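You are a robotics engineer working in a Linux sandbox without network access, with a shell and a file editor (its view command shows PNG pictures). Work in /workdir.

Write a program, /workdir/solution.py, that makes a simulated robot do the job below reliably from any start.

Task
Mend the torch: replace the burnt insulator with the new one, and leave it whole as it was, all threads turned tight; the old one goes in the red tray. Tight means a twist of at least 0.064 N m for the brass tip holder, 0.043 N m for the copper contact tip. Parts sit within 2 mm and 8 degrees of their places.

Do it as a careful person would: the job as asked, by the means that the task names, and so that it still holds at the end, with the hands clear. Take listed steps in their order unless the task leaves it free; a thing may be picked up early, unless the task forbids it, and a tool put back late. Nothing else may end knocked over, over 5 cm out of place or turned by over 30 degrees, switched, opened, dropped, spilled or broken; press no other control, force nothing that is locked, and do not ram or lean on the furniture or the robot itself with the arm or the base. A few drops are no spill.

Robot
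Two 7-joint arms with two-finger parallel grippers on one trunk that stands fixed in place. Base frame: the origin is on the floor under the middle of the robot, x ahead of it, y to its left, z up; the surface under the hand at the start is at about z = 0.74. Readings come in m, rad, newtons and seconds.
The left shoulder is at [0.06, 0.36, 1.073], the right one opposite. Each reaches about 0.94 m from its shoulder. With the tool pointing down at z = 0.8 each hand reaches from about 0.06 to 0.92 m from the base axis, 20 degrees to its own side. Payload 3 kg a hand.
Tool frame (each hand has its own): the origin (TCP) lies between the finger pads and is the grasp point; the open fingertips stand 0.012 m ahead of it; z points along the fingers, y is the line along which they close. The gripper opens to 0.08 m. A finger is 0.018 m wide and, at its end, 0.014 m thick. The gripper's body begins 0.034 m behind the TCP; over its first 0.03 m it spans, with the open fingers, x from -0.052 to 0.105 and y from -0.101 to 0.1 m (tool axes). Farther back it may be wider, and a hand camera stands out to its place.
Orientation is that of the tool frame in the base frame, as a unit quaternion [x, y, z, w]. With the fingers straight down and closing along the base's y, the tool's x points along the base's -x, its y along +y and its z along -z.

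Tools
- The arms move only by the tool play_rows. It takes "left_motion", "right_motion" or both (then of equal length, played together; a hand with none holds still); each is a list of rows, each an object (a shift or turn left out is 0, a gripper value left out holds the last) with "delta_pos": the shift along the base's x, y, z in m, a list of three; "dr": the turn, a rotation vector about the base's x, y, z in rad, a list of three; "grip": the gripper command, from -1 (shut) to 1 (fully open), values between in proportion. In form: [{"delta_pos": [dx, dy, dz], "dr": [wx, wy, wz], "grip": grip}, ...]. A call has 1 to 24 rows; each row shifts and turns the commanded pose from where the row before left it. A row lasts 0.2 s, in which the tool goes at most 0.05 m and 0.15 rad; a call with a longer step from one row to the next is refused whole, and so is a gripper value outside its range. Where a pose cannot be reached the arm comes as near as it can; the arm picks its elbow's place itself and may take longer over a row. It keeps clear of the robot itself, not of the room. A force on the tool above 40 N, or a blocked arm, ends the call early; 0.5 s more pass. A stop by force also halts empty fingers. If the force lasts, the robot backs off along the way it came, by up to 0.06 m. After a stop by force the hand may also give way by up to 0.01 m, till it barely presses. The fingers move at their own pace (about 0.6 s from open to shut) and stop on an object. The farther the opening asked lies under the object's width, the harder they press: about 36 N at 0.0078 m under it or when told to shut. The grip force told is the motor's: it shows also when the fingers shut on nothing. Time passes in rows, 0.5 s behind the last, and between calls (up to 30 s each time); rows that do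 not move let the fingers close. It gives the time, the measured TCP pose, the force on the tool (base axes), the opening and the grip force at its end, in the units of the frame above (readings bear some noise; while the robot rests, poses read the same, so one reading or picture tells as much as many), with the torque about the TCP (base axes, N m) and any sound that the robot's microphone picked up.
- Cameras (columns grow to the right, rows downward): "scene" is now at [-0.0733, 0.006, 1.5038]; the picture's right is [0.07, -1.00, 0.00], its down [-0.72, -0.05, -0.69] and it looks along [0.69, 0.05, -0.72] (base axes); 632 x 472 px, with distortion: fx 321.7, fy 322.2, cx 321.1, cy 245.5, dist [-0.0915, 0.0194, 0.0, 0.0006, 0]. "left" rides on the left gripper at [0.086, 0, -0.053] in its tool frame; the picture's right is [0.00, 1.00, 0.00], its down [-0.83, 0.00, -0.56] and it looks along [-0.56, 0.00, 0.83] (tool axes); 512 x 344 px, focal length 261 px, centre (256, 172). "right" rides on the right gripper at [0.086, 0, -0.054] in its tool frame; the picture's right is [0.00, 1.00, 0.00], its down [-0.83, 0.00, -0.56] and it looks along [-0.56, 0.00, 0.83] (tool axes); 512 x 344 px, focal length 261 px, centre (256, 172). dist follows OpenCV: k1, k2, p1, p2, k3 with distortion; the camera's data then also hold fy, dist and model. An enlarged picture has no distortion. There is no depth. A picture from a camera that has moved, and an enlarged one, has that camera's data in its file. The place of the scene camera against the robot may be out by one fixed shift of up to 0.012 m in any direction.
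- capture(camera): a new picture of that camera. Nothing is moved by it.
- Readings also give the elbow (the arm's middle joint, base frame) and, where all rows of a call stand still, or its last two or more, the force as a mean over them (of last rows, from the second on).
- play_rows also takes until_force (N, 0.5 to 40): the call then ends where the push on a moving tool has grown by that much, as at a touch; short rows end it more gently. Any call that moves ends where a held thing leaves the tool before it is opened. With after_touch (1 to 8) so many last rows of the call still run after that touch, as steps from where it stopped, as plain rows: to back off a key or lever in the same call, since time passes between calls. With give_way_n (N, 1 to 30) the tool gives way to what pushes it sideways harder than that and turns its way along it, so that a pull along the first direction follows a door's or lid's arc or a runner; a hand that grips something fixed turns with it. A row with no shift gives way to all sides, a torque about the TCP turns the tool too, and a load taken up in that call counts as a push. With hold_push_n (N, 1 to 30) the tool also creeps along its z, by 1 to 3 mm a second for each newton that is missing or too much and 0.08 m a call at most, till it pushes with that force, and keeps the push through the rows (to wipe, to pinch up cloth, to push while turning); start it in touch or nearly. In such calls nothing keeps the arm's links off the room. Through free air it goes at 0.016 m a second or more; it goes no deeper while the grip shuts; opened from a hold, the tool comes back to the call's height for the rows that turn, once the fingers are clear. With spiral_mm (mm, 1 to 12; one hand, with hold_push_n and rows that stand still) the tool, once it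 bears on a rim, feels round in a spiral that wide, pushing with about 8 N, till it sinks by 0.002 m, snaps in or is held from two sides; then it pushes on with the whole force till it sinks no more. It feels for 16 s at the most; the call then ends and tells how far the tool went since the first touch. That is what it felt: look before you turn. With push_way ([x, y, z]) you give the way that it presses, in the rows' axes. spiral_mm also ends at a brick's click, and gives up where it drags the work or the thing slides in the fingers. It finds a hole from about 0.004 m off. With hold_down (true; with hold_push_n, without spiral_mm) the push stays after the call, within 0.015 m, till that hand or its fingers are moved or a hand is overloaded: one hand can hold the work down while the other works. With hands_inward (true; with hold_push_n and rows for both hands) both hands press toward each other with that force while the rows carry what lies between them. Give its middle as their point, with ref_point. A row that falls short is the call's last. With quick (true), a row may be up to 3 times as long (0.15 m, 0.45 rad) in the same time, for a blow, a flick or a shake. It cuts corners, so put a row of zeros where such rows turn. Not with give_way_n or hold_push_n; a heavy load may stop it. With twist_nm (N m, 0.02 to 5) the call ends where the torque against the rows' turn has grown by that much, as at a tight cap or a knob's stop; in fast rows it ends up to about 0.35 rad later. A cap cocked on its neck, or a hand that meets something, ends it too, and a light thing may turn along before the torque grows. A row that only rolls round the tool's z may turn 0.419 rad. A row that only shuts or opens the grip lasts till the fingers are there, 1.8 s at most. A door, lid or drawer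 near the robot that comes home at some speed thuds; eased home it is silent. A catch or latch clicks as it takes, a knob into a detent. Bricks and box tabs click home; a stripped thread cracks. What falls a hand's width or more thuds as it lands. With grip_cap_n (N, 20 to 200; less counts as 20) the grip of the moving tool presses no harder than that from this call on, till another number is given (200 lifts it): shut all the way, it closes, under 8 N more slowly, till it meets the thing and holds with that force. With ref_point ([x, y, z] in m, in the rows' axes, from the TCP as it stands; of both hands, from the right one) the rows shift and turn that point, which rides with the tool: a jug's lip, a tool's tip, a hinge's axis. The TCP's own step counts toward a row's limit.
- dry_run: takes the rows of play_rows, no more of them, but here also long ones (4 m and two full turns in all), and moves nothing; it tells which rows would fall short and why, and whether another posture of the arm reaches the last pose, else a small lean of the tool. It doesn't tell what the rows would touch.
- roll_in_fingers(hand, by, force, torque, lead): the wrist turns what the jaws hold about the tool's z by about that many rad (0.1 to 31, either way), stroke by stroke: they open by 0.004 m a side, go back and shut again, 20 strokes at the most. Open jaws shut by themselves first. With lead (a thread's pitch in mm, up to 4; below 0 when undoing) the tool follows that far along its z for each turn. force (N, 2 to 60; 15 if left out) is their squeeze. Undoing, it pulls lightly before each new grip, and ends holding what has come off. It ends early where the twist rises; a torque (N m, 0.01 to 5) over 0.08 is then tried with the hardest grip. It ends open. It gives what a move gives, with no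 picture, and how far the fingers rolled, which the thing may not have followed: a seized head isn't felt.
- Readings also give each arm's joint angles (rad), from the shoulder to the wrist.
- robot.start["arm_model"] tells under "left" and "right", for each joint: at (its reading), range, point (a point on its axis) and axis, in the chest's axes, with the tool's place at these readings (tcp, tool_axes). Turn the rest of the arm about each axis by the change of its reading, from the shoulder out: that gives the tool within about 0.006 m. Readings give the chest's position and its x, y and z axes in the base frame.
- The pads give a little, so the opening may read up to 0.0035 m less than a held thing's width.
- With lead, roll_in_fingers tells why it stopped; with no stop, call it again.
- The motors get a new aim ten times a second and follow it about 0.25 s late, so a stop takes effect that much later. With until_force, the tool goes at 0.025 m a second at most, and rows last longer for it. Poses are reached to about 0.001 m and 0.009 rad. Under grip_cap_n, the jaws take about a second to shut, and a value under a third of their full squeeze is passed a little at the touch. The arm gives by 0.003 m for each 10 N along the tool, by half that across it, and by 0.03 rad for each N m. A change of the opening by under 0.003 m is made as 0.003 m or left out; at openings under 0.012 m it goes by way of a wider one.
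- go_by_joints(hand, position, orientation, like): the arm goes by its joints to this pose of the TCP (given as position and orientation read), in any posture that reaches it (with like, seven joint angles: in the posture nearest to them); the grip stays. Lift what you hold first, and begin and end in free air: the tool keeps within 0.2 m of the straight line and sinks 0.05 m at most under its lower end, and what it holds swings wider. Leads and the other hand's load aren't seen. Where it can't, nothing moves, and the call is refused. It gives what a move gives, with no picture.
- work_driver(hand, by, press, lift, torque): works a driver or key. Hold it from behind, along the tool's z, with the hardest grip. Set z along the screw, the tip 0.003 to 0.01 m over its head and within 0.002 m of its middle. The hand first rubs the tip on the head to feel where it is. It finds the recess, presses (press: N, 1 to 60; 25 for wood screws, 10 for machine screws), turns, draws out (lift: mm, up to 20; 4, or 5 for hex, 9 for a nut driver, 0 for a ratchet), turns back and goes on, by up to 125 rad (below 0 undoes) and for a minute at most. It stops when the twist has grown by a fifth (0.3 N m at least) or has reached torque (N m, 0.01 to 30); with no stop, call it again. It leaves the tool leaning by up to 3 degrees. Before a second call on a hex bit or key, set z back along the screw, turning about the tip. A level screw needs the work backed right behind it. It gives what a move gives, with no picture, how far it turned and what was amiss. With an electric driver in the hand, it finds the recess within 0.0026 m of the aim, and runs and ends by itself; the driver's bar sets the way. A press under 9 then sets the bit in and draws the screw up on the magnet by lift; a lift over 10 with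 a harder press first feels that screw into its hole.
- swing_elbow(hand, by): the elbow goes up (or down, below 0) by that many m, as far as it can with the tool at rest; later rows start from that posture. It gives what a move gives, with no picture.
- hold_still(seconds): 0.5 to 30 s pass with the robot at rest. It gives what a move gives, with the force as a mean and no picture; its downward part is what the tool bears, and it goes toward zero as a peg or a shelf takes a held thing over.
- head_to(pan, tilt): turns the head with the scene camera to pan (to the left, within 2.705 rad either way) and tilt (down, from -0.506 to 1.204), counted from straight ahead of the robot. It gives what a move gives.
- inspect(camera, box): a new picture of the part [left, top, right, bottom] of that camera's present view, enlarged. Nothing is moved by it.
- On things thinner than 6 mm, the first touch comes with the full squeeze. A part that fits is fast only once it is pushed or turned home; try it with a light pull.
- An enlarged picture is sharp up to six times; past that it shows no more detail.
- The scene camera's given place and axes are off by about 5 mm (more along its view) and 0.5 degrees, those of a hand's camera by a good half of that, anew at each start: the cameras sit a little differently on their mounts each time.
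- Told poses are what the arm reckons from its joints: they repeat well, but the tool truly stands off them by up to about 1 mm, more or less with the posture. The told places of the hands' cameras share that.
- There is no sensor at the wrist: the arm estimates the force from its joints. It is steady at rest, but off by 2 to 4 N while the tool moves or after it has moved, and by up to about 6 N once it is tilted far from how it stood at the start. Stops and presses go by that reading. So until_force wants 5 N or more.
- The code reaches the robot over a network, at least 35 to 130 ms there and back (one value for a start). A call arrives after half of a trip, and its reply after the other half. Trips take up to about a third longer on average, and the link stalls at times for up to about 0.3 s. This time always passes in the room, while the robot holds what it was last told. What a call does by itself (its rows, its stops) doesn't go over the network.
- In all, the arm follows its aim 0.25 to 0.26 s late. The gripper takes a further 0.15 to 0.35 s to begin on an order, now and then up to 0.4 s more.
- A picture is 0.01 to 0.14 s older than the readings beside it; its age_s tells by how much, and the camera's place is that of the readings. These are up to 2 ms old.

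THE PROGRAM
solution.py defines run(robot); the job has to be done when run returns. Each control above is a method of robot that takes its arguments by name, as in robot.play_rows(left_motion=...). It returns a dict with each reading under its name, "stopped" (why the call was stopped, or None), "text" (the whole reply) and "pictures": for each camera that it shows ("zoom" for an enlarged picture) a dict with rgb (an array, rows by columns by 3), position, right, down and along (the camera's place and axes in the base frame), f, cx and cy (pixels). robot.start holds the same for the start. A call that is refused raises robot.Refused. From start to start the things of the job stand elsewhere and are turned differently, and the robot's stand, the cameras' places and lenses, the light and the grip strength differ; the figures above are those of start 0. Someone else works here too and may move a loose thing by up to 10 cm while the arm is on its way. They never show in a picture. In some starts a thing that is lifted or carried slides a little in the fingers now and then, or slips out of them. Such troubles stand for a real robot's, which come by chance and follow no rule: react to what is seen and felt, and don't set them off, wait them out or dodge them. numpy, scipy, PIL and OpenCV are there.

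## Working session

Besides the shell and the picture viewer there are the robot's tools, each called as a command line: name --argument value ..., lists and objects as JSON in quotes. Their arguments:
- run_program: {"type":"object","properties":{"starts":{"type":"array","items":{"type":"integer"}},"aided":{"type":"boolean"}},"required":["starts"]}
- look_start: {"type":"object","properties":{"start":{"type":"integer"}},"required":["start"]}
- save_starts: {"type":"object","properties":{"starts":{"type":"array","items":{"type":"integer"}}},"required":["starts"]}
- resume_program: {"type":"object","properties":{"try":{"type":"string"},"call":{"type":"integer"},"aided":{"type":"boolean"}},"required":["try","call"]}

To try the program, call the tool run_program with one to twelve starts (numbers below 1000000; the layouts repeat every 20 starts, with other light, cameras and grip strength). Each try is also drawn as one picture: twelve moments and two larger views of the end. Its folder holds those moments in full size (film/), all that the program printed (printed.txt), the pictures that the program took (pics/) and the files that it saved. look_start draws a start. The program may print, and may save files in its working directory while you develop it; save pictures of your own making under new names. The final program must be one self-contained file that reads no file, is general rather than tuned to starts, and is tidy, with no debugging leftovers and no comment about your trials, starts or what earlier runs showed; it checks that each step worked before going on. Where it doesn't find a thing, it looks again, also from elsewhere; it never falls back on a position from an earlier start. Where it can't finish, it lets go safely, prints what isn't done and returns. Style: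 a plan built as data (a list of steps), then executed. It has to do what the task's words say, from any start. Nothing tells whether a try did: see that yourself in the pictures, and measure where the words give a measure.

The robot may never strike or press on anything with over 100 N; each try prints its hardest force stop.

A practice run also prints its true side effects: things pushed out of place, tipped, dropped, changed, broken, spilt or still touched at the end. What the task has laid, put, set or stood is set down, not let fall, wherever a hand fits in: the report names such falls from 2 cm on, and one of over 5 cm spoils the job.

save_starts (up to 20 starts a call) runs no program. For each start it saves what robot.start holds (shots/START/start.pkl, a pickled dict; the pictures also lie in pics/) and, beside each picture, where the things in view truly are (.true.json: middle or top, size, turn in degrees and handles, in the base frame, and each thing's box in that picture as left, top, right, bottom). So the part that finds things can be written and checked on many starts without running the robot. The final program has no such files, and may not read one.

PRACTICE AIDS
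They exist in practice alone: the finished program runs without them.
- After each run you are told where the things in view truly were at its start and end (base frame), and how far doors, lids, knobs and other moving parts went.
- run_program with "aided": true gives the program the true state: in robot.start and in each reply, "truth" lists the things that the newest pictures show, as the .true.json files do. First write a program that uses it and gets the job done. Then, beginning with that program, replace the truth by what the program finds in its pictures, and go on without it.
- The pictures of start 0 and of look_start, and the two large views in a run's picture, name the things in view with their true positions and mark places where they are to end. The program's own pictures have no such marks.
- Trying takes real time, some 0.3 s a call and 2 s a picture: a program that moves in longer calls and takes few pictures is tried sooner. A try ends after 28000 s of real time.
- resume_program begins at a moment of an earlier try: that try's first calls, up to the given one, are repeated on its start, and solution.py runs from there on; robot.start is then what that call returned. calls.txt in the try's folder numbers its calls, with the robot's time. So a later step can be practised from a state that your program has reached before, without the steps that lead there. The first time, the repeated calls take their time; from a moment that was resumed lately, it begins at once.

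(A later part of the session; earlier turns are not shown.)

```bash
cd /workdir && cat src/c_arm.py && cat src/d_bench.py
```

```text
# ---------------------------------------------------------------- the arms

FINGERS_DOWN = np.diag([-1.0, 1.0, -1.0])
LENS_PLACE = np.array([0.086, 0.0, -0.0535])
LENS_AXES = np.array([[0.0, -0.8264, -0.563], [1.0, 0.0, 0.0], [0.0, -0.563, 0.8264]])
STILL = {"delta_pos": [0.0, 0.0, 0.0]}
REST_POSTURE = [0.0, -0.9, 0.0, 2.65, 0.0, 1.37, 0.0]


def attitude_of(yaw, tilt=0.0):
    """The tool's axes. At yaw 0 its camera looks ahead; a tilt above 0 raises the camera."""
    return turned(UP, yaw) @ FINGERS_DOWN @ turned(LEFT, tilt)


def finger_depth(tilt):
    """How far the lowest corner of a finger is under the TCP."""
    return FINGERTIP * math.cos(tilt) + 0.009 * abs(math.sin(tilt))


def body_points(part, foot, attitude=UPRIGHT):
    return foot + np.vstack([circle(r * MM, h * MM, 16)[0] for h, r in part.outside]) @ attitude.T


class Head:
    """The scene camera."""

    def __init__(self, robot):
        self.robot = robot
        self.view = View(robot.start["pictures"]["scene"])

    def look(self, point=None, half_width=0.03):
        """A picture, enlarged round a point if one is given."""
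        if point is None:
            self.view = View(self.robot.capture(camera="scene")["pictures"]["scene"])
            return self.view
        box = self.view.box_round(point, half_width)
        return View(self.robot.inspect(camera="scene", box=box)["pictures"]["zoom"])


class Arm:
    """One arm with its hand camera. It keeps account of the pose that it was told to take."""

    def __init__(self, robot, side, readings):
        self.robot, self.side, self.readings = robot, side, readings
        self.sign = 1 if side == "left" else -1
        self.shoulder = np.array([0.06, 0.36 * self.sign, 1.073])
        self.home = np.array([0.33, 0.48 * self.sign, 1.13])
        self.aim, self.aim_axes = self.position, self.attitude
        self.yaw = off_by(heading_of(self.aim_axes[:, 1]) - 90 * DEG, 2 * math.pi)
        self.tilt = 0.0
        self.lens = robot.start["pictures"][side]
        self.tint = None                # the table's colour in this camera
        self.mount = np.zeros(6)
        self.lens_place, self.lens_axes = LENS_PLACE, LENS_AXES
        self.axis = None                # where the torch's axis meets the table
        self.held = None
        self.snapped = False
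        self.offset = None              # the held part's foot in the tool frame
        self.apparent = None            # where that foot seemed to be in the picture when it was gripped
        self.lean = 0.0                 # the tilt at which the held part is upright

    @property
    def position(self):
        return np.array(self.readings[self.side + "_position"])

    @property
    def attitude(self):
        return Rotation.from_quat(self.readings[self.side + "_orientation"]).as_matrix()

    @property
    def force(self):
        return np.array(self.readings[self.side + "_contact_force"])

    @property
    def opening(self):
        return self.readings[self.side + "_opening"]

    @property
    def foot(self):
        """Where the foot of the held part is."""
        return self.position + self.attitude @ self.offset

    @property
    def twisted(self):
        """Tells whether the shoulder has wound itself up toward the ends of its joints."""
        angles = self.readings[self.side + "_joint angles"]
        return max(abs(angles[0]), abs(angles[2])) > 1.5

    def can_take(self, place, yaw, tilt):
        """Tells whether a pose is within reach. A strongly tilted hand has to lean away from the shoulder."""
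        low, high = self.yaw_range(place)
        wrist = place - 0.2 * attitude_of(yaw, tilt)[:, 2]
        aside = off_by(heading_of(wrist - place) - heading_of(place - self.shoulder), 2 * math.pi)
        if abs(tilt) > 26 * DEG and abs(aside) > 95 * DEG:
            return False
        return low < yaw < high and 0.25 < apart(wrist, self.shoulder) < 0.77

    def place_over(self, spot, yaw, tilt):
        """Where the TCP is when the held part is over a spot and it, or a finger, comes down on it."""
        axes = attitude_of(yaw, tilt)
        points = body_points(self.held, axes @ self.offset, attitude_of(yaw, tilt - self.lean) @ FINGERS_DOWN)
        return spot - at_height(points.mean(0), min(points[:, 2].min(), -finger_depth(tilt) - 0.001))

    def yaw_range(self, place):
        """The yaws that the last joint allows over a place."""
        bearing = heading_of(place - self.shoulder)
        return sorted(self.sign * limit + 0.5 * bearing for limit in (-200 * DEG, 65 * DEG))

    def play(self, rows, **options):
        """Plays rows; returns why they were cut short, or None."""
        stopped = None
        for first in range(0, len(rows), 24):
            reply = self.robot.play_rows(**{self.side + "_motion": rows[first:first + 24]}, **options)
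            self.readings.update(reply)
            self.snapped |= "heard: snap" in reply["text"]
            stopped = reply["stopped"]
            if stopped:
                break
        return stopped

    def check_hold(self, stopped=None):
        """Raises Setback if the held part has left the jaws."""
        if self.held and stopped:
            self.play([STILL] * 2)
        if self.held and abs(self.opening - self.held.width) > 0.004:
            part, self.held = self.held, None
            self.aim, self.aim_axes = self.position, self.attitude
            raise Setback(f"the {part.name} has left the {self.side} hand")

    def move(self, place, yaw=None, tilt=None, step=0.04, rest=0, **options):
        """Commands a straight move; returns why it was cut short, or None."""
        yaw, tilt = self.yaw if yaw is None else yaw, self.tilt if tilt is None else tilt
        start, shift = self.aim, place - self.aim
        swing = abs(yaw - self.yaw) + abs(tilt - self.tilt)
        count = max(1, math.ceil(np.linalg.norm(shift) / step - 0.01), math.ceil(swing / 0.13))
        rows, axes = [], self.aim_axes
        for share in np.arange(1, count + 1) / count:
            goal = attitude_of(self.yaw + share * (yaw - self.yaw), self.tilt + share * (tilt - self.tilt))
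            turn = Rotation.from_matrix(goal @ axes.T).as_rotvec()
            turn *= min(1.0, 0.148 / max(np.linalg.norm(turn), 1e-9))
            rows.append({"delta_pos": (shift / count).tolist(), "dr": turn.tolist()})
            axes = Rotation.from_rotvec(turn).as_matrix() @ axes
        stopped = self.play(rows + [STILL] * rest, **options)
        self.aim, self.aim_axes = np.array(place), axes
        if stopped and swing:
            self.take_stock(yaw)
        elif stopped:
            way = unit(shift + 1e-12)
            self.aim = start + way * ((self.position - start) @ way)
        else:
            self.yaw, self.tilt = yaw, tilt
        self.check_hold(stopped)
        return stopped

    def take_stock(self, yaw):
        """Takes the measured pose for the commanded one, on the way to a yaw."""
        self.aim, self.aim_axes = self.position, self.attitude
        middle = (self.yaw + yaw) / 2
        self.yaw = middle + off_by(heading_of(self.aim_axes[:, 1]) - 90 * DEG - middle, 2 * math.pi)
        self.tilt = math.atan2(self.aim_axes[2, 0], -self.aim_axes[2, 2])

    def go(self, place, yaw=None, tilt=None, step=0.04, within=0.0012):
        """Moves through free air and makes sure of having arrived."""
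        for attempt in range(5):
            stopped = self.move(place, yaw, tilt, step, rest=1)
            if stopped:
                raise Trouble(f"the {self.side} arm was stopped: {stopped}")
            off = self.position - self.aim
            skew = Rotation.from_matrix(self.attitude @ self.aim_axes.T).as_rotvec()
            far = np.linalg.norm(off) > 0.0012 or np.linalg.norm(skew) > 0.012
            # Small errors are mostly the joints' friction, so only a share of them is believed.
            share = 1.0 if far else 0.35
            self.aim = self.aim + share * off
            self.aim_axes = Rotation.from_rotvec(share * skew).as_matrix() @ self.aim_axes
            if not far and (np.linalg.norm(off) < within or attempt > 1):
                return
        self.take_stock(self.yaw)
        raise Setback(f"the {self.side} arm does not reach {np.round(place, 3)}")

    def rise(self, z):
        if self.aim[2] < z - 0.002 and self.move(at_height(self.aim, z), step=0.03, rest=1):
            raise Trouble(f"the {self.side} hand is caught on something")

    def park(self):
        """Takes the hand to its side of the robot, and there unwinds the shoulder if need be."""
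        if apart(self.aim, self.home) > 0.01:
            self.rise(ROUGH_TABLE + TRAVEL + 0.04)
            self.move(self.home, 0.0, 0.0, rest=1)
        if self.twisted:
            self.readings.update(self.robot.go_by_joints(
                hand=self.side, position=self.home.tolist(), orientation=[0, 1, 0, 0], like=REST_POSTURE))
            self.take_stock(0.0)
        if np.linalg.norm(self.position - self.home) > 0.005:
            self.go(self.home, 0.0, 0.0)

    def feel_down(self, place, force=5.0, step=0.0015):
        """Lowers the tool toward a place until something bears it; returns the height reached."""
        reached = math.inf
        # A stop may be mere noise in the force, so it counts only once it comes twice.
        while self.move(place, step=step, until_force=force) and self.position[2] < reached - 0.0007:
            reached = self.position[2]
        return self.position[2]

    def line_up(self, foot, within):
        """Brings the held part's foot to a place from above, anew until the joints' friction lets it hit."""
        aim = foot - self.attitude @ self.offset
        for attempt in range(12):
            rows = [{"delta_pos": (aim + UP * 0.004 - self.aim).tolist()}] + [{"delta_pos": [0, 0, -0.002]}] * 2
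            stopped = self.play(rows + [STILL])
            self.aim = aim
            self.check_hold(stopped)
            if apart(self.foot, foot) < within * (1 + attempt / 12):
                return
            aim = aim - at_height(self.foot - foot, 0) * 0.7

    def roll(self, angle):
        """Turns about the upright tool's axis, anticlockwise from above, following a held part's thread."""
        climb = self.held.pitch * angle / (2 * math.pi) if self.held else 0.0
        count = max(1, math.ceil(abs(angle) / 0.35))
        stopped = self.play([{"delta_pos": [0, 0, climb / count], "dr": [0, 0, angle / count]}] * count)
        self.check_hold(stopped)
        if stopped:
            self.take_stock(self.yaw + angle)
            raise Trouble(f"the {self.side} wrist was stopped: {stopped}")
        self.aim, self.aim_axes = self.aim + UP * climb, turned(UP, angle) @ self.aim_axes
        self.yaw += angle

    def open(self, width):
        """Opens the jaws to a width; by way of a wider one if they stick."""
        for wanted in (width, 0.06, width, 0.08, width):
            self.play([{"grip": wanted / 0.04 - 1}])
            if abs(self.opening - width) < 0.0035:
                self.held = None
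                return
        raise Trouble(f"the {self.side} hand does not open")

    def shut_on(self, part, foot, apparent=None, lean=0.0):
        self.lean = lean
        self.offset = self.attitude.T @ (foot - self.position)
        self.apparent = self.offset if apparent is None else self.attitude.T @ (apparent - self.position)
        self.play([{"grip": -1.0}])
        self.play([STILL])
        self.held = part
        self.check_hold()

    def look(self, point=None, half_width=0.03):
        """A picture from the hand, enlarged round a point if one is given."""
        if point is None:
            return View(self.robot.capture(camera=self.side)["pictures"][self.side], self.mount)
        axes = self.attitude @ self.lens_axes
        camera = dict(self.lens, position=self.position + self.attitude @ self.lens_place,
                      right=axes[:, 0], down=axes[:, 1], along=axes[:, 2])
        box = View(camera, self.mount).box_round(point, half_width)
        return View(self.robot.inspect(camera=self.side, box=box)["pictures"]["zoom"], self.mount)

    def pose_in(self, view):
        """The tool's place and axes when a picture was taken."""
        told = View(view.picture)
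        axes = told.axes @ self.lens_axes.T
        return told.eye - axes @ self.lens_place, axes

    def calibrate(self, mouth):
        """Finds how the camera sits on the hand by viewing the nozzle's mouth from all round."""
        sightings, lenses = [], []
        guess = np.r_[np.zeros(6), mouth]

        def misfit(x):
            errors = [x[:3] / 0.003, x[3:6] / 0.005, (x[6:] - mouth) / 0.02]
            for picture, seen in sightings:
                view = View(picture, x[:6])
                errors.append(((x[6:] - view.eye) @ view.axes - seen) @ sight_weights(seen))
            return np.concatenate(errors)

        for back, yaw, tilt in CALIBRATION_POSES:
            yaw, tilt = -self.sign * yaw * DEG, tilt * DEG
            self.go(guess[6:] - attitude_of(yaw, tilt)[:, 2] * back, yaw, tilt)
            view = self.look(guess[6:], 0.03 if sightings else 0.06)
            ways = (view.axes[:, 0], view.axes[:, 1], 8 * unit(guess[6:] - view.eye))
            reach = (0.025, 0.01, 0.008, 0.005)[min(len(sightings), 3)]
            found, match = fit_circles(view, guess[6:], MOUTH_RADII, ways, (reach, reach, 0.0012))
            if match < 0.35:
                continue
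            told = View(view.picture)
            sightings.append((view.picture, (found - view.eye) @ view.axes))
            lenses.append(self.attitude.T @ np.column_stack([told.eye - self.position, told.axes]))
            guess = least_squares(misfit, guess, x_scale=MM, loss="soft_l1", f_scale=2.0).x
            self.mount = guess[:6]
        if len(sightings) < len(CALIBRATION_POSES) - 2 or np.median(abs(misfit(guess)[9:])) > 2.5:
            raise Trouble(f"the {self.side} camera does not get a steady view of the nozzle")
        lens = np.median(lenses, axis=0)
        self.lens_place, self.lens_axes = lens[:, 0], Rotation.from_matrix(lens[:, 1:]).as_matrix()
        self.axis = guess[6:] - UP * MOUTH
        self.go(guess[6:] + UP * 0.08, 0.0, 0.0)


def sight_weights(seen):
    """Weights for an error in a sighting, which is much surer across the line of sight than along it."""
    along = np.outer(unit(seen), unit(seen))
    return along / (0.8 * MM) + (np.eye(3) - along) / (0.12 * MM)


MOUTH_RADII = (NOZZLE.outside[-1][1] * MM, NOZZLE.bore[0][1] * MM)
CALIBRATION_POSES = (       # the TCP's distance from the mouth; yaw and tilt in degrees
    (0.13, 0, 0), (0.05, 0, 0), (0.04, 90, 0), (0.08, 180, 0), (0.03, 180, 25), (0.025, 180, 0),
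    (0.0, 180, 0), (0.0, 90, 0), (0.0, 0, 0), (0.03, 0, -20), (0.03, -45, 0))


# ---------------------------------------------------------------- the bench

CELL = 0.002
CORNER = np.array([0.15, -0.6])
GRID = np.stack(np.meshgrid(*(CORNER[k] + CELL * np.arange(n) for k, n in enumerate((425, 700))),
                            indexing="ij"), -1)

# The torch's body as a chain of balls: along its heading, to the left, top, radius.
TORCH_BODY = ((0.0, 0.0, 0.112, 0.013), (0.025, 0.0, 0.092, 0.016), (0.06, 0.0, 0.087, 0.020),
              (0.125, 0.0, 0.040, 0.020), (0.16, -0.015, 0.025, 0.012), (0.175, -0.115, 0.025, 0.012))

# The hand as boxes in the tool frame: x from, x to, half width in y, z from, z to.
HAND_BOXES = ((-0.024, 0.024, 0.102, -0.11, -0.034), (-0.053, -0.024, 0.05, -0.085, -0.040),
              (0.024, 0.082, 0.03, -0.10, -0.042), (0.082, 0.108, 0.03, -0.10, -0.056),
              (-0.048, 0.048, 0.048, -0.29, -0.10))


def cell_of(places):
    index = np.round((np.asarray(places)[..., :2] - CORNER) / CELL).astype(int)
    index = np.clip(index, 0, np.array(GRID.shape[:2]) - 1)
    return index[..., 0], index[..., 1]


def disc(place, radius):
    return np.linalg.norm(GRID - place[:2], axis=-1) < radius


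def round_kernel(radius):
    size = 2 * round(radius / CELL) + 1
    return cv2.getStructuringElement(cv2.MORPH_ELLIPSE, (size, size))


def opened(mask, radius):
    return cv2.morphologyEx(mask.astype(np.uint8), cv2.MORPH_OPEN, round_kernel(radius)) > 0


def grown(mask, radius):
    return cv2.dilate(mask.astype(np.uint8), round_kernel(radius)) > 0


def depth_in(mask):
    """For each cell, how far it lies inside a mask."""
    return cv2.distanceTransform(mask.astype(np.uint8), cv2.DIST_L2, 5) * CELL


def blobs(mask):
    """The patches of a mask as (area, middle, own mask), the largest first."""
    count, labels, stats, middles = cv2.connectedComponentsWithStats(mask.astype(np.uint8))
    order = sorted(range(1, count), key=lambda k: -stats[k, cv2.CC_STAT_AREA])[:40]
    return [(stats[k, cv2.CC_STAT_AREA] * CELL ** 2, CORNER + middles[k][::-1] * CELL, labels == k) for k in order]


def box_points(x0, x1, y0, y1, z0, z1, spacing=0.006):
    ticks = [np.linspace(a, b, math.ceil((b - a) / spacing) + 1) for a, b in ((x0, x1), (y0, y1), (z0, z1))]
    points = np.stack(np.meshgrid(*ticks), -1).reshape(-1, 3)
    return points[(np.isin(points[:, 0], (x0, x1)) | np.isin(points[:, 1], (y0, y1)) | (points[:, 2] == z1))]


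HAND_POINTS = np.vstack([box_points(x0, x1, -y, y, z0, z1, 0.009) for x0, x1, y, z0, z1 in HAND_BOXES])


def finger_points(opening):
    finger = np.vstack([box_points(-0.009, 0.009, opening / 2, opening / 2 + 0.014, -0.01, FINGERTIP, 0.004),
                        box_points(-0.014, 0.014, opening / 2, opening / 2 + 0.03, -0.034, -0.012)])
    return np.vstack([finger, finger * [1, -1, 1]])


class TopView:
    """A picture laid flat on the plane at height z, in colours counted from the table's."""

    def __init__(self, view, z, table_tint, hand=None):
        self.view, self.z = view, z
        points = np.dstack([GRID, np.full(GRID.shape[:2], z)])
        pixels = view.pixel(points)
        self.tints = sample(view.tints() - table_tint, pixels)
        self.shown = view.shows(points)
        if hand is not None:
            self.shown &= sample(hand, pixels) == 0

    def tinted(self, tint, within):
        return self.shown & (np.linalg.norm(self.tints - tint, axis=-1) < within)

    def bare(self):
        return self.tinted((0, 0), 0.16) | self.tinted(TINT_SHADOW, 0.1)

    def clutter(self):
        return self.shown & ~self.bare()

    def cover(self, points):
        """The cells that a convex thing with these points hides."""
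        mask = np.zeros(GRID.shape[:2], np.uint8)
        cells = np.column_stack(cell_of(self.view.behind(points, self.z))[::-1])
        return cv2.fillConvexPoly(mask, cv2.convexHull(cells.astype(np.int32)), 1) > 0


def finger_mask(arm, view):
    """The pixels that the hand's own fingers, and what they hold, may hide."""
    mask = np.zeros(view.picture["rgb"].shape[:2], np.uint8)
    place, axes = arm.pose_in(view)
    inner = 0.0 if arm.held else arm.opening / 2
    section = ((inner, 0.017), (arm.opening / 2 + 0.018, 0.017), (inner, -0.04), (0.09, -0.04))
    bodies = [np.array([(x, side * y, z) for x in (-0.016, 0.016) for y, z in section]) for side in (1, -1)]
    if arm.held:
        bodies.append(body_points(arm.held, arm.offset, attitude_of(0.0, arm.lean).T))
    for body in bodies:
        cv2.fillConvexPoly(mask, cv2.convexHull(view.pixel(place + body @ axes.T).astype(np.int32)), 255)
    return cv2.dilate(mask, np.ones((15, 15), np.uint8)) if arm.held else mask


class Bench:
    """What stands on the table and how high, for choosing where the hands and parts may go."""

    def __init__(self, axis, heading):
        self.axis, self.heading = axis, heading
        self.level = axis[2]
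        self.stack = [BURNT, SPACER, HOLDER, DIFFUSER, TIP, NOZZLE]     # what is on the torch
        self.places = {}            # part: its foot and attitude, for the parts on the table
        self.clutter = np.ones(GRID.shape[:2], bool)
        self.tray = np.zeros(GRID.shape[:2], bool)
        self.walls = np.zeros(GRID.shape[:2], bool)
        self.block = np.zeros(GRID.shape[:2], bool)

    def top_of_torch(self, without=None):
        """The height of the torch over the table, with all that is on it but for one part."""
        return max([STUD_TOP] + [part.seat + part.height for part in self.stack if part is not without])

    def torch_balls(self):
        """The torch and its stand as (place, radius, top) of many balls."""
        balls = [(self.axis, NOZZLE.radius, self.top_of_torch())]
        for a, b in zip(TORCH_BODY, TORCH_BODY[1:]):
            for along, left, top, radius in np.linspace(a, b, 10):
                balls.append((self.axis + turned(UP, self.heading) @ [along, left, 0], radius, top))
        return balls

    def update(self, top):
        """Takes in a top view; what one of the parts hides in it counts as bare table."""
        clutter, shown = top.clutter(), top.shown.copy()
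        for part, place in self.places.items():
            clutter &= ~grown(top.cover(body_points(part, *place)), 0.004) | self.block
        for place, radius, height in self.torch_balls():
            shown &= ~top.cover(place + np.vstack([circle(radius + 0.004, h, 12)[0] for h in (0, height)]))
        self.clutter[shown] = opened(clutter, CELL)[shown]
        self.tray[shown] = opened(top.tinted(TINT_TRAY, 0.5), 0.012)[shown]
        beyond = GRID[..., 0] > self.axis[0] + 0.1
        self.walls = opened(self.clutter & ~grown(self.tray, 0.01), 0.04) & beyond

    def heights(self, without=None):
        """The height of everything over the table, but for one part."""
        heights = np.where(self.clutter, TRAY_RIM + 0.002, 0.0).astype(np.float32)
        heights[depth_in(self.tray) > 0.014] = 0.0
        heights[self.clutter & grown(self.block, 0.016)] = BLOCK_TOP - 0.001
        heights += np.minimum(depth_in(self.walls) * 3, 0.3)
        for ball in self.torch_balls():
            self.stamp(heights, *ball)
        for part, (foot, _) in self.places.items():
            if part is not without:
                self.stamp(heights, foot, part.radius, foot[2] - self.level + part.height)
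        return heights

    @staticmethod
    def stamp(heights, place, radius, top):
        mask = np.zeros(heights.shape, np.uint8)
        cv2.circle(mask, tuple(int(k) for k in cell_of(place)[::-1]), math.ceil(radius / CELL), 1, -1)
        np.maximum(heights, mask * np.float32(top), out=heights)

    def clearances(self, poses, opening, without=None):
        """For each (arm, place, yaw, tilt), the room round a hand that comes down to it.

        It is a little below 0 where only the fingers may brush something, and -1 where the hand cannot go.
        """
        heights = self.heights(without)
        margins = (0.0, 0.002, 0.004, 0.008, 0.014, 0.022)
        maps = [cv2.dilate(heights, round_kernel(margin)) for margin in margins]
        tool = np.vstack([HAND_POINTS, finger_points(opening)])
        forearm = box_points(0, 0.15, -0.08, 0.08, 0, 0, 0.01)

        def room(arm, place, yaw, tilt):
            axes = attitude_of(yaw, tilt)
            wrist = forearm @ turned(UP, heading_of(arm.shoulder - place)).T - 0.145 * axes[:, 2]
            points = place + np.vstack([wrist, tool @ axes.T])
            over, cells = points[:, 2] - arm.axis[2], cell_of(points)
            touching = over <= heights[cells]
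            if touching[:len(wrist) + len(HAND_POINTS)].any():
                return -1.0
            free = [margin for margin, tops in zip(margins, maps) if (over > tops[cells]).all()]
            return max(free, default=-0.004 - 0.0001 * touching.sum())

        return np.array([room(arm, *pose) if arm.can_take(*pose) else -1.0 for arm, *pose in poses])

    def in_tray(self, place):
        """Tells whether the tray lies all round a place."""
        return self.tray[cell_of(place + circle(0.02, count=24)[0])].mean() > 0.6

    def floor_at(self, place):
        """The height over the table of what a part at a place rests on."""
        return BLOCK_TOP if self.block[cell_of(place)] else TRAY_FLOOR * self.in_tray(place)

    def free_spots(self, part, arm, wanted):
        """Places where an arm can set a part down and take it again, the handiest first."""
        heights = self.heights(part)
        room, from_tall = depth_in((heights == 0) & ~self.tray), depth_in(heights < 0.045)
        good = (room > 0.045) & (from_tall > 0.13) & disc(arm.shoulder, 0.74) & ~disc(arm.shoulder, 0.3)
        if part is NOZZLE and not arm.lean:
            for place in (self.axis, *GRID[self.block][::20], *(foot for foot, _ in self.places.values())):
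                good &= ~disc(place, 0.15)
        cost = np.linalg.norm(GRID - wanted[:2], axis=-1) + 3 * np.maximum(part.grip + 0.012 - room, 0)
        spots = []
        while good.any() and len(spots) < (80 if arm.lean else 1):
            spots.append(at_height(GRID[good][cost[good].argmin()], arm.axis[2]))
            good &= ~disc(spots[-1], 0.025)
        if not spots:
            raise Trouble(f"there is no room to set the {part.name} down")
        return spots
```

```bash
cd /workdir && sed -n 1,380p src/e_job.py
```

```text
# ---------------------------------------------------------------- the job

GOOD_MATCH = 0.22       # for a part that is expected at a place
SURE_MATCH = 0.35       # for one that is searched for
FAINT_MATCH = 0.1       # for one on the torch, whose neighbours blur its edges
ATTEMPTS = 8
YAWS = np.arange(-16, 17) * 15 * DEG
STEEP_TILT = 50 * DEG   # the most that the hand can tilt with its fingertips at the table
NUDGES = np.vstack([np.zeros(3), circle(1.0, count=6)[0][[0, 3, 1, 4, 2, 5]]])


def hover(part):
    """The TCP over a part's foot when the open fingers are just clear of it."""
    return part.height + FINGERTIP + 0.012


def gape(part):
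    """The opening with which the fingers go round a part."""
    return part.width + 0.014


def is_upright(attitude):
    return attitude[2, 2] > 0.9


def grip_place(part, foot, attitude, tilt):
    """Where the TCP goes to grip a part that stands or lies."""
    lowest = finger_depth(tilt) + 0.0015
    if is_upright(attitude):
        return foot + UP * max(part.grip, lowest)
    floor = foot[2] + attitude[2, 2] * part.height / 2 - part.radius
    return at_height(foot + attitude[:, 2] * (part.grip - 0.002), floor + lowest)


def grips(part, foot, attitude):
    """The ways to take a part, as (foot, attitude, yaw, tilt, lean, drawback).

    A part that has fallen over is best taken with the hand tilted steeply over its top,
    since tilting the hand the other way then stands it up.
    """
    if is_upright(attitude):
        return [(foot, attitude, yaw, tilt, tilt, abs(tilt) * 0.1)
                for yaw in YAWS for tilt in (0.0, -15 * DEG, -25 * DEG)]
    ends = [(foot, attitude)]
    if part.either_way_up:
        ends.append((foot + attitude[:, 2] * part.height, turned(UP, math.pi) @ attitude))
    ways = []
    for end in ends:
        heading = heading_of(end[1][:, 2])
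        ways.append((*end, heading, STEEP_TILT, STEEP_TILT - 90 * DEG - part.droop, 0.0))
        ways += [(*end, heading + half_turns * math.pi, tilt,
                  tilt + (90 * DEG + part.droop) * (1 if half_turns % 2 else -1), 0.03 + abs(tilt) * 0.02)
                 for half_turns in range(-2, 3) for tilt in (0.0, -25 * DEG, 25 * DEG)]
    return ways


class Job:
    """The steps of the repair."""

    def __init__(self, robot):
        readings = dict(robot.start)
        self.head = Head(robot)
        self.left, self.right = self.arms = Arm(robot, "left", readings), Arm(robot, "right", readings)
        self.bench = None
        self.block = None

    # ------------------------------------------------------------ getting about

    def working_arm(self):
        return max(self.arms, key=lambda arm: apart(arm.aim, arm.home))

    def arm_for(self, place):
        """The left arm does the work unless a place is much nearer to the right one."""
        return self.right if apart(place, self.right.shoulder) < apart(place, self.left.shoulder) - 0.1 else self.left

    def park_hands(self):
        for arm in self.arms:
            arm.park()

    def travel(self, arm, place, yaw, tilt=0.0):
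        """Takes a hand to a place from above, with the other hand out of the way."""
        (self.right if arm is self.left else self.left).park()
        if apart(arm.aim, place) > 0.025 or abs(yaw - arm.yaw) + abs(tilt - arm.tilt) > 0.02:
            if arm.twisted and not arm.held:
                arm.park()
            height = arm.axis[2] + TRAVEL + (0.045 if arm.held is NOZZLE or tilt or arm.tilt else 0.0)
            arm.rise(height)
            arm.go(at_height(place, max(height, place[2])), yaw, tilt)
        if np.linalg.norm(arm.aim - place) > 0.002:
            arm.go(place, yaw, step=0.03)

    def survey_over(self, arm, place):
        """Goes high over a place and brings the map round it up to date."""
        self.travel(arm, at_height(place, arm.axis[2] + TRAVEL + 0.025), 0.0)
        self.glance(arm)

    def roomiest(self, part, poses, drawbacks=0.0):
        """Which of some (arm, place, yaw, tilt) leaves most room round the hand at a part."""
        room = self.bench.clearances(poses, gape(part), part)
        merit = room - drawbacks - [0.001 * abs(yaw) for _, _, yaw, _ in poses]
        if merit.max() < -0.5:
            raise Trouble(f"there is no room for the hand at the {part.name}")
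        note("room", part, poses[merit.argmax()][1], room=room[merit.argmax()] * 1e3, pose=np.array(poses[merit.argmax()][2:]) / DEG)
        return merit.argmax()

    # ------------------------------------------------------------ looking round

    def lookouts(self):
        """Cameras that overlook the table, one after another."""
        yield self.head
        for arm in self.arms:
            arm.go(np.array([0.36, 0.12 * arm.sign, 1.25]), 0.0, 0.0)
            yield arm
            arm.park()

    def sight_torch(self):
        """The middle of the blue stand and the foot of the nozzle next to it, roughly."""
        for camera in self.lookouts():
            view = camera.look()
            top = TopView(view, ROUGH_TABLE + 0.01, view.table_tint())
            table = grown(opened(top.bare(), 0.02), 0.05)
            for area, stand, _ in blobs(opened(top.tinted(TINT_STAND, 0.5) & table, 0.004))[:3]:
                if area < 0.001:
                    break
                guess = at_height(stand, ROUGH_TABLE + NOZZLE.seat)
                foot, match = fit_part(camera.look(guess + UP * 0.04, 0.17), NOZZLE, guess, (AHEAD, LEFT), 0.11)
                note("torch", None, foot, match=match)
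                if match > GOOD_MATCH:
                    return stand, foot
        raise Trouble("the torch is not to be seen")

    def glance(self, arm):
        """Brings the map of the bench up to date with what a hand sees from where it is."""
        view = arm.look()
        top = TopView(view, arm.axis[2] + 0.004, arm.tint, finger_mask(arm, view))
        self.bench.update(top)
        return top

    def surveys(self, *places):
        """Top views of the bench: over the given places, then from either side of the torch."""
        stations = [(self.arm_for(place), place - AHEAD * 0.1) for place in places]
        for arm in sorted(self.arms, key=lambda arm: apart(arm.aim, arm.home), reverse=True):
            stations.append((arm, arm.axis + [-0.17, 0.1 * arm.sign, 0]))
        for arm, place in stations:
            self.travel(arm, np.array([max(place[0], 0.34), place[1], arm.axis[2] + 0.42]), 0.0)
            yield self.glance(arm)

    def sight(self, arm, part, foot, ways, reach, needed=GOOD_MATCH):
        """The foot of an upright part near a guess, or None; also the picture."""
        view = arm.look(foot + UP * part.height / 2, 0.012 + np.max(reach) + 0.7 * part.height)
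        found, match = fit_part(view, part, foot, ways, reach)
        off_tint = np.linalg.norm(tint_of(view, part, found) - arm.tint - part.tint)
        note("sight", part, found, match=match, tint=off_tint, view=view, moved=found - foot)
        return (found if match > needed and off_tint < 0.5 else None), view

    def sight_lying(self, arm, part, middle, reach, heading=0.0, spread=math.pi):
        """The foot and attitude of a part that lies on its side near a guess, or None."""
        view = arm.look(middle, 0.02 + reach + 0.7 * part.height)
        foot, attitude, match = fit_lying(view, part, middle, reach, heading, spread)
        off_tint = np.linalg.norm(tint_of(view, part, foot, attitude) - arm.tint - part.tint)
        note("lying", part, foot, match=match, tint=off_tint, view=view, axis=attitude[:, 2], heading=heading_of(attitude[:, 2]) / DEG)
        return (foot, attitude) if match > GOOD_MATCH and off_tint < 0.4 else None

    def sight_on_torch(self, arm, part, over=0.006):
        """Where a part's foot is on the torch's axis, up to so far over its seat, or None; also the picture."""
        self.travel(arm, arm.axis + UP * (max(part.seat + hover(part), STUD_TOP + 0.024) + over), arm.yaw)
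        return self.sight(arm, part, arm.axis + UP * (part.seat + over / 2), (UP,), over / 2 + 0.001, FAINT_MATCH)

    def is_seated(self, arm, part):
        """Tells whether a part is down in its seat; in doubt, the far side is viewed as well."""
        gaps = []
        for _ in range(2):
            foot, _ = self.sight_on_torch(arm, part)
            if foot is not None:
                gaps.append(foot[2] - arm.axis[2] - part.seat)
                if np.mean(gaps) < 0.0008 + 0.0004 * len(gaps):
                    return True
            low, high = arm.yaw_range(arm.axis)
            arm.roll(np.clip(arm.yaw + math.copysign(math.pi, low + high - 2 * arm.yaw), low, high) - arm.yaw)
        return False

    def suspects(self, part, top, known, last):
        """Patches of a top view that may be a part, first those that are new and near where it last was."""
        tinted = top.tinted(part.tint, 0.15 + 0.3 * np.linalg.norm(part.tint)) & ~top.bare()
        fresh = ~grown(known, CELL)
        allowed = grown(opened(top.bare() | self.bench.tray, 0.012), 0.05) & ~grown(self.bench.walls, 0.01)
        for other, place in self.bench.places.items():
            allowed &= ~top.cover(body_points(other, *place))
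        size = 2 * part.radius * (part.height + part.radius)
        ranked = []
        for doubt, mask in ((0.0, tinted & fresh), (1.0, top.clutter() & fresh & ~self.bench.tray), (1.5, tinted)):
            for area, middle, _ in blobs(opened(mask & allowed, CELL)):
                if 0.12 * size < area < 3 * size and apart(middle, self.bench.axis) < 0.7:
                    ranked.append((doubt + abs(math.log(area / size)) + apart(middle, last) / 0.15, *middle))
        return [at_height(suspect[1:], top.z) for suspect in sorted(ranked)[:5]]

    def identify(self, part, eye, point):
        """Looks from close by for a part, upright or lying, that eye has seen in line with point."""
        arm = self.arm_for(point)
        floor = arm.axis[2] + self.bench.floor_at(point)
        standing, lying = (point + (eye - point) * (floor + rise - point[2]) / (eye[2] - point[2])
                           for rise in (part.height / 2, part.radius))
        self.travel(arm, at_height(lying, arm.axis[2] + TRAVEL + 0.025), 0.0)
        reach = 0.015 + 0.25 * part.height
        foot, _ = self.sight(arm, part, at_height(standing, floor), (AHEAD, LEFT), reach, SURE_MATCH)
        place = self.sight_lying(arm, part, lying, reach) if foot is None else (foot, UPRIGHT)
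        if place is not None:
            self.bench.places[part] = place
        return place is not None

    def search(self, part):
        """Finds a part anywhere on the table, beginning under the hand that has missed it."""
        last, known, tried = self.working_arm().position, self.bench.clutter & ~self.bench.tray, []
        for top in self.surveys(last):
            for point in self.suspects(part, top, known, last):
                if all(apart(point, other) > 0.012 for other in tried):
                    tried.append(point)
                    if self.identify(part, top.view.eye, point):
                        return
        raise Trouble(f"the {part.name} is not to be found")

    # ------------------------------------------------------------ on the table

    def locate(self, arm, part, foot, yaw):
        """Views a standing part from two sides; returns its foot, with the hand over it at about that yaw."""
        def look(reach):
            found, view = self.sight(arm, part, foot, (AHEAD, LEFT), reach)
            if found is None:
                raise Setback(f"the {part.name} is no longer where it stood")
            sightings.append((view.eye, found))
            return found, view

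        sightings = []
        high = foot + UP * (hover(part) + 0.02)
        if self.bench.clearances([(arm, high, angle, 0.0) for angle in YAWS if arm.can_take(high, angle, 0.0)],
                                 gape(part), part).min() < 0.008:
            high = at_height(foot, arm.axis[2] + TRAVEL)
        self.travel(arm, high, yaw + math.copysign(90 * DEG, sum(arm.yaw_range(foot)) - 2 * yaw))
        foot, view = look(0.012)
        if part.hexagon:
            yaw += off_by(fit_spin(view, part, foot) - yaw, 60 * DEG)
        arm.go(at_height(foot, high[2]), yaw)
        arm.go(foot + UP * hover(part), step=0.03)
        look(0.004)
        return at_height(crossing(sightings), foot[2])

    def take(self, part):
        """Takes a part from the table or the block, in whatever way there is room for; returns the arm."""
        if part not in self.bench.places:
            self.search(part)
        place = self.bench.places[part]
        nearest = self.arm_for(place[0])
        self.survey_over(nearest, place[0])
        ways = [(arm, *way) for arm in self.arms for way in grips(part, *place)]
        poses = [(arm, grip_place(part, foot, attitude, tilt), yaw, tilt) for arm, foot, attitude, yaw, tilt, *_ in ways]
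        drawbacks = np.array([way[-1] + 0.02 * (way[0] is not nearest) for way in ways])
        arm, foot, attitude, yaw, tilt, lean, _ = ways[self.roomiest(part, poses, drawbacks)]
        arm.open(gape(part))
        if lean:
            self.close_in_askew(arm, part, foot, attitude, yaw, tilt, lean)
        else:
            self.close_in(arm, part, self.locate(arm, part, foot, yaw))
        del self.bench.places[part]
        arm.move(arm.aim + UP * 0.012, step=0.004)
        return arm

    def pick_up(self, part):
        """Takes a part upright in an upright hand, if need be after moving it; returns the arm."""
        for _ in range(5):
            arm = self.take(part)
            if not arm.lean:
                return arm
            self.put_aside(arm, part)
        raise Trouble(f"the {part.name} cannot be stood up")

    def lower_fingers(self, arm, part, place):
        if arm.feel_down(place, 8.0, 0.004) > place[2] + 0.002:
            raise Setback(f"something is in the way of the fingers at the {part.name}")
        arm.go(place, within=0.0005)

    def close_in(self, arm, part, foot):
        """Lowers the open fingers round an upright part and grips it."""
        self.lower_fingers(arm, part, foot + UP * part.grip)
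        seen = None
        if part not in self.bench.stack:
            seen, _ = self.sight(arm, part, foot, (AHEAD, LEFT), 0.004)
            if seen is None or apart(seen, foot) > 0.003:
                raise Setback(f"the {part.name} is not between the fingers")
        arm.shut_on(part, foot, seen)

    def close_in_askew(self, arm, part, foot, attitude, yaw, tilt, lean):
        """Grips a part that lies, or one that only a tilted hand can get at."""
        self.travel(arm, grip_place(part, foot, attitude, tilt) + UP * 0.045, yaw, tilt)
        heading = heading_of(attitude[:, 2])
        if is_upright(attitude):
            foot, _ = self.sight(arm, part, foot, (AHEAD, LEFT), 0.008)
        else:
            middle = foot + attitude[:, 2] * part.height / 2
            foot, attitude = self.sight_lying(arm, part, middle, 0.012, heading, 18 * DEG) or (None, attitude)
        if foot is None:
            raise Setback(f"the {part.name} is no longer where it was")
        place = grip_place(part, foot, attitude, tilt)
        arm.go(at_height(place, arm.aim[2]), yaw + off_by(heading_of(attitude[:, 2]) - heading, 2 * math.pi))
        self.lower_fingers(arm, part, place)
        arm.shut_on(part, foot, lean=lean)
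        arm.offset[1] = 0.0

    def let_go(self, arm, part):
        """Opens the hand on a part that is borne, and draws it clear."""
        arm.open(gape(part))
        arm.go(arm.aim + UP * (hover(part) - part.grip + 0.006), step=0.01)

    def resting_pose(self, arm, part, spots):
        """The spot, yaw and tilt for setting the held part down: upright if the grip allows, else ready for that."""
        upright = abs(arm.lean) < STEEP_TILT
        if upright:
            tilts = arm.lean + np.array([0, 6, 12, 18] if arm.lean else [0]) * DEG
        else:
            tilts = [arm.lean - math.copysign(90 * DEG + part.droop, arm.lean)]
        ways = [(spot, yaw, tilt) for spot in spots for yaw in YAWS for tilt in tilts]
        drawbacks = np.array([0.05 * apart(spot, spots[0]) + 0.1 * (tilt - tilts[0]) for spot, _, tilt in ways])
        if not upright:
            headings = [(spot, off_by(yaw + math.pi * (arm.lean > 0), 2 * math.pi)) for spot, yaw, _ in ways]
            next_grips = [(arm, spot + UP * 0.016, heading + aside * DEG, STEEP_TILT)
                          for spot, heading in headings for aside in (-8, 8)]
            drawbacks -= 2 * self.bench.clearances(next_grips, gape(part), part).reshape(-1, 2).min(1)
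        return ways[self.roomiest(part, [(arm, arm.place_over(*way), *way[1:]) for way in ways], drawbacks)]

    def touch_down(self, arm, part, spot, yaw, tilt):
        """Lowers the held part, which may have slid down in the fingers, until the surface at a spot bears it."""
        place = arm.place_over(spot, yaw, tilt)
        slack = 0.008 + 0.4 * part.grip
        self.travel(arm, place + UP * (slack + 0.003), yaw, tilt)
        if arm.feel_down(place - UP * 0.008) > place[2] + slack:
            raise Setback(f"something is in the way under the {part.name}")

    def leave(self, arm, part, z):
        """Lets go of a part that rests at the height z, and notes where it has come to rest."""
        foot = at_height(arm.foot, z)
        top = attitude_of(arm.yaw, arm.tilt - arm.lean) @ -UP
        self.let_go(arm, part)
        if arm.lean:
            self.travel(arm, at_height(foot, arm.axis[2] + TRAVEL), 0.0)
        if top[2] > 0.9:
            foot, _ = self.sight(arm, part, foot, (AHEAD, LEFT), 0.012 if arm.lean else 0.008)
            place = None if foot is None else (foot, UPRIGHT)
        else:
            middle = at_height(foot + top * part.height / 2, z + part.radius)
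            place = self.sight_lying(arm, part, middle, 0.02, heading_of(top), 24 * DEG)
        if place is None:
            raise Setback(f"the {part.name} has not stayed where it was put")
        self.bench.places[part] = place

    def set_down(self, arm, part, choose_spots):
        """Sets the held part down on a spot that is chosen anew from what the hand sees on its way."""
        spot, yaw, tilt = self.resting_pose(arm, part, choose_spots())
        for _ in range(4):
            self.survey_over(arm, spot)
            spot, yaw, tilt = self.resting_pose(arm, part, choose_spots())
            if apart(spot, arm.aim) < 0.08:
                break
        self.touch_down(arm, part, spot, yaw, tilt)
        self.leave(arm, part, spot[2])

    def put_on_table(self, arm, part):
        """The nozzle, which is tall, goes well out of the way."""
        ahead, aside = (-0.15, 0.39) if part is NOZZLE else (-0.12, 0.08)
        wanted = arm.axis + [ahead, aside if arm is self.left else 0.0, 0]
        self.set_down(arm, part, lambda: self.bench.free_spots(part, arm, wanted))

    def put_in_tray(self, arm, part):
        def middle_of_tray():
            depth = depth_in(self.bench.tray)
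            if depth.max() < 0.02:
                list(self.surveys())
                raise Setback("the red tray is no longer where it stood")
            return [at_height(GRID[depth > depth.max() - 0.004].mean(0), arm.axis[2] + TRAY_FLOOR)]
```

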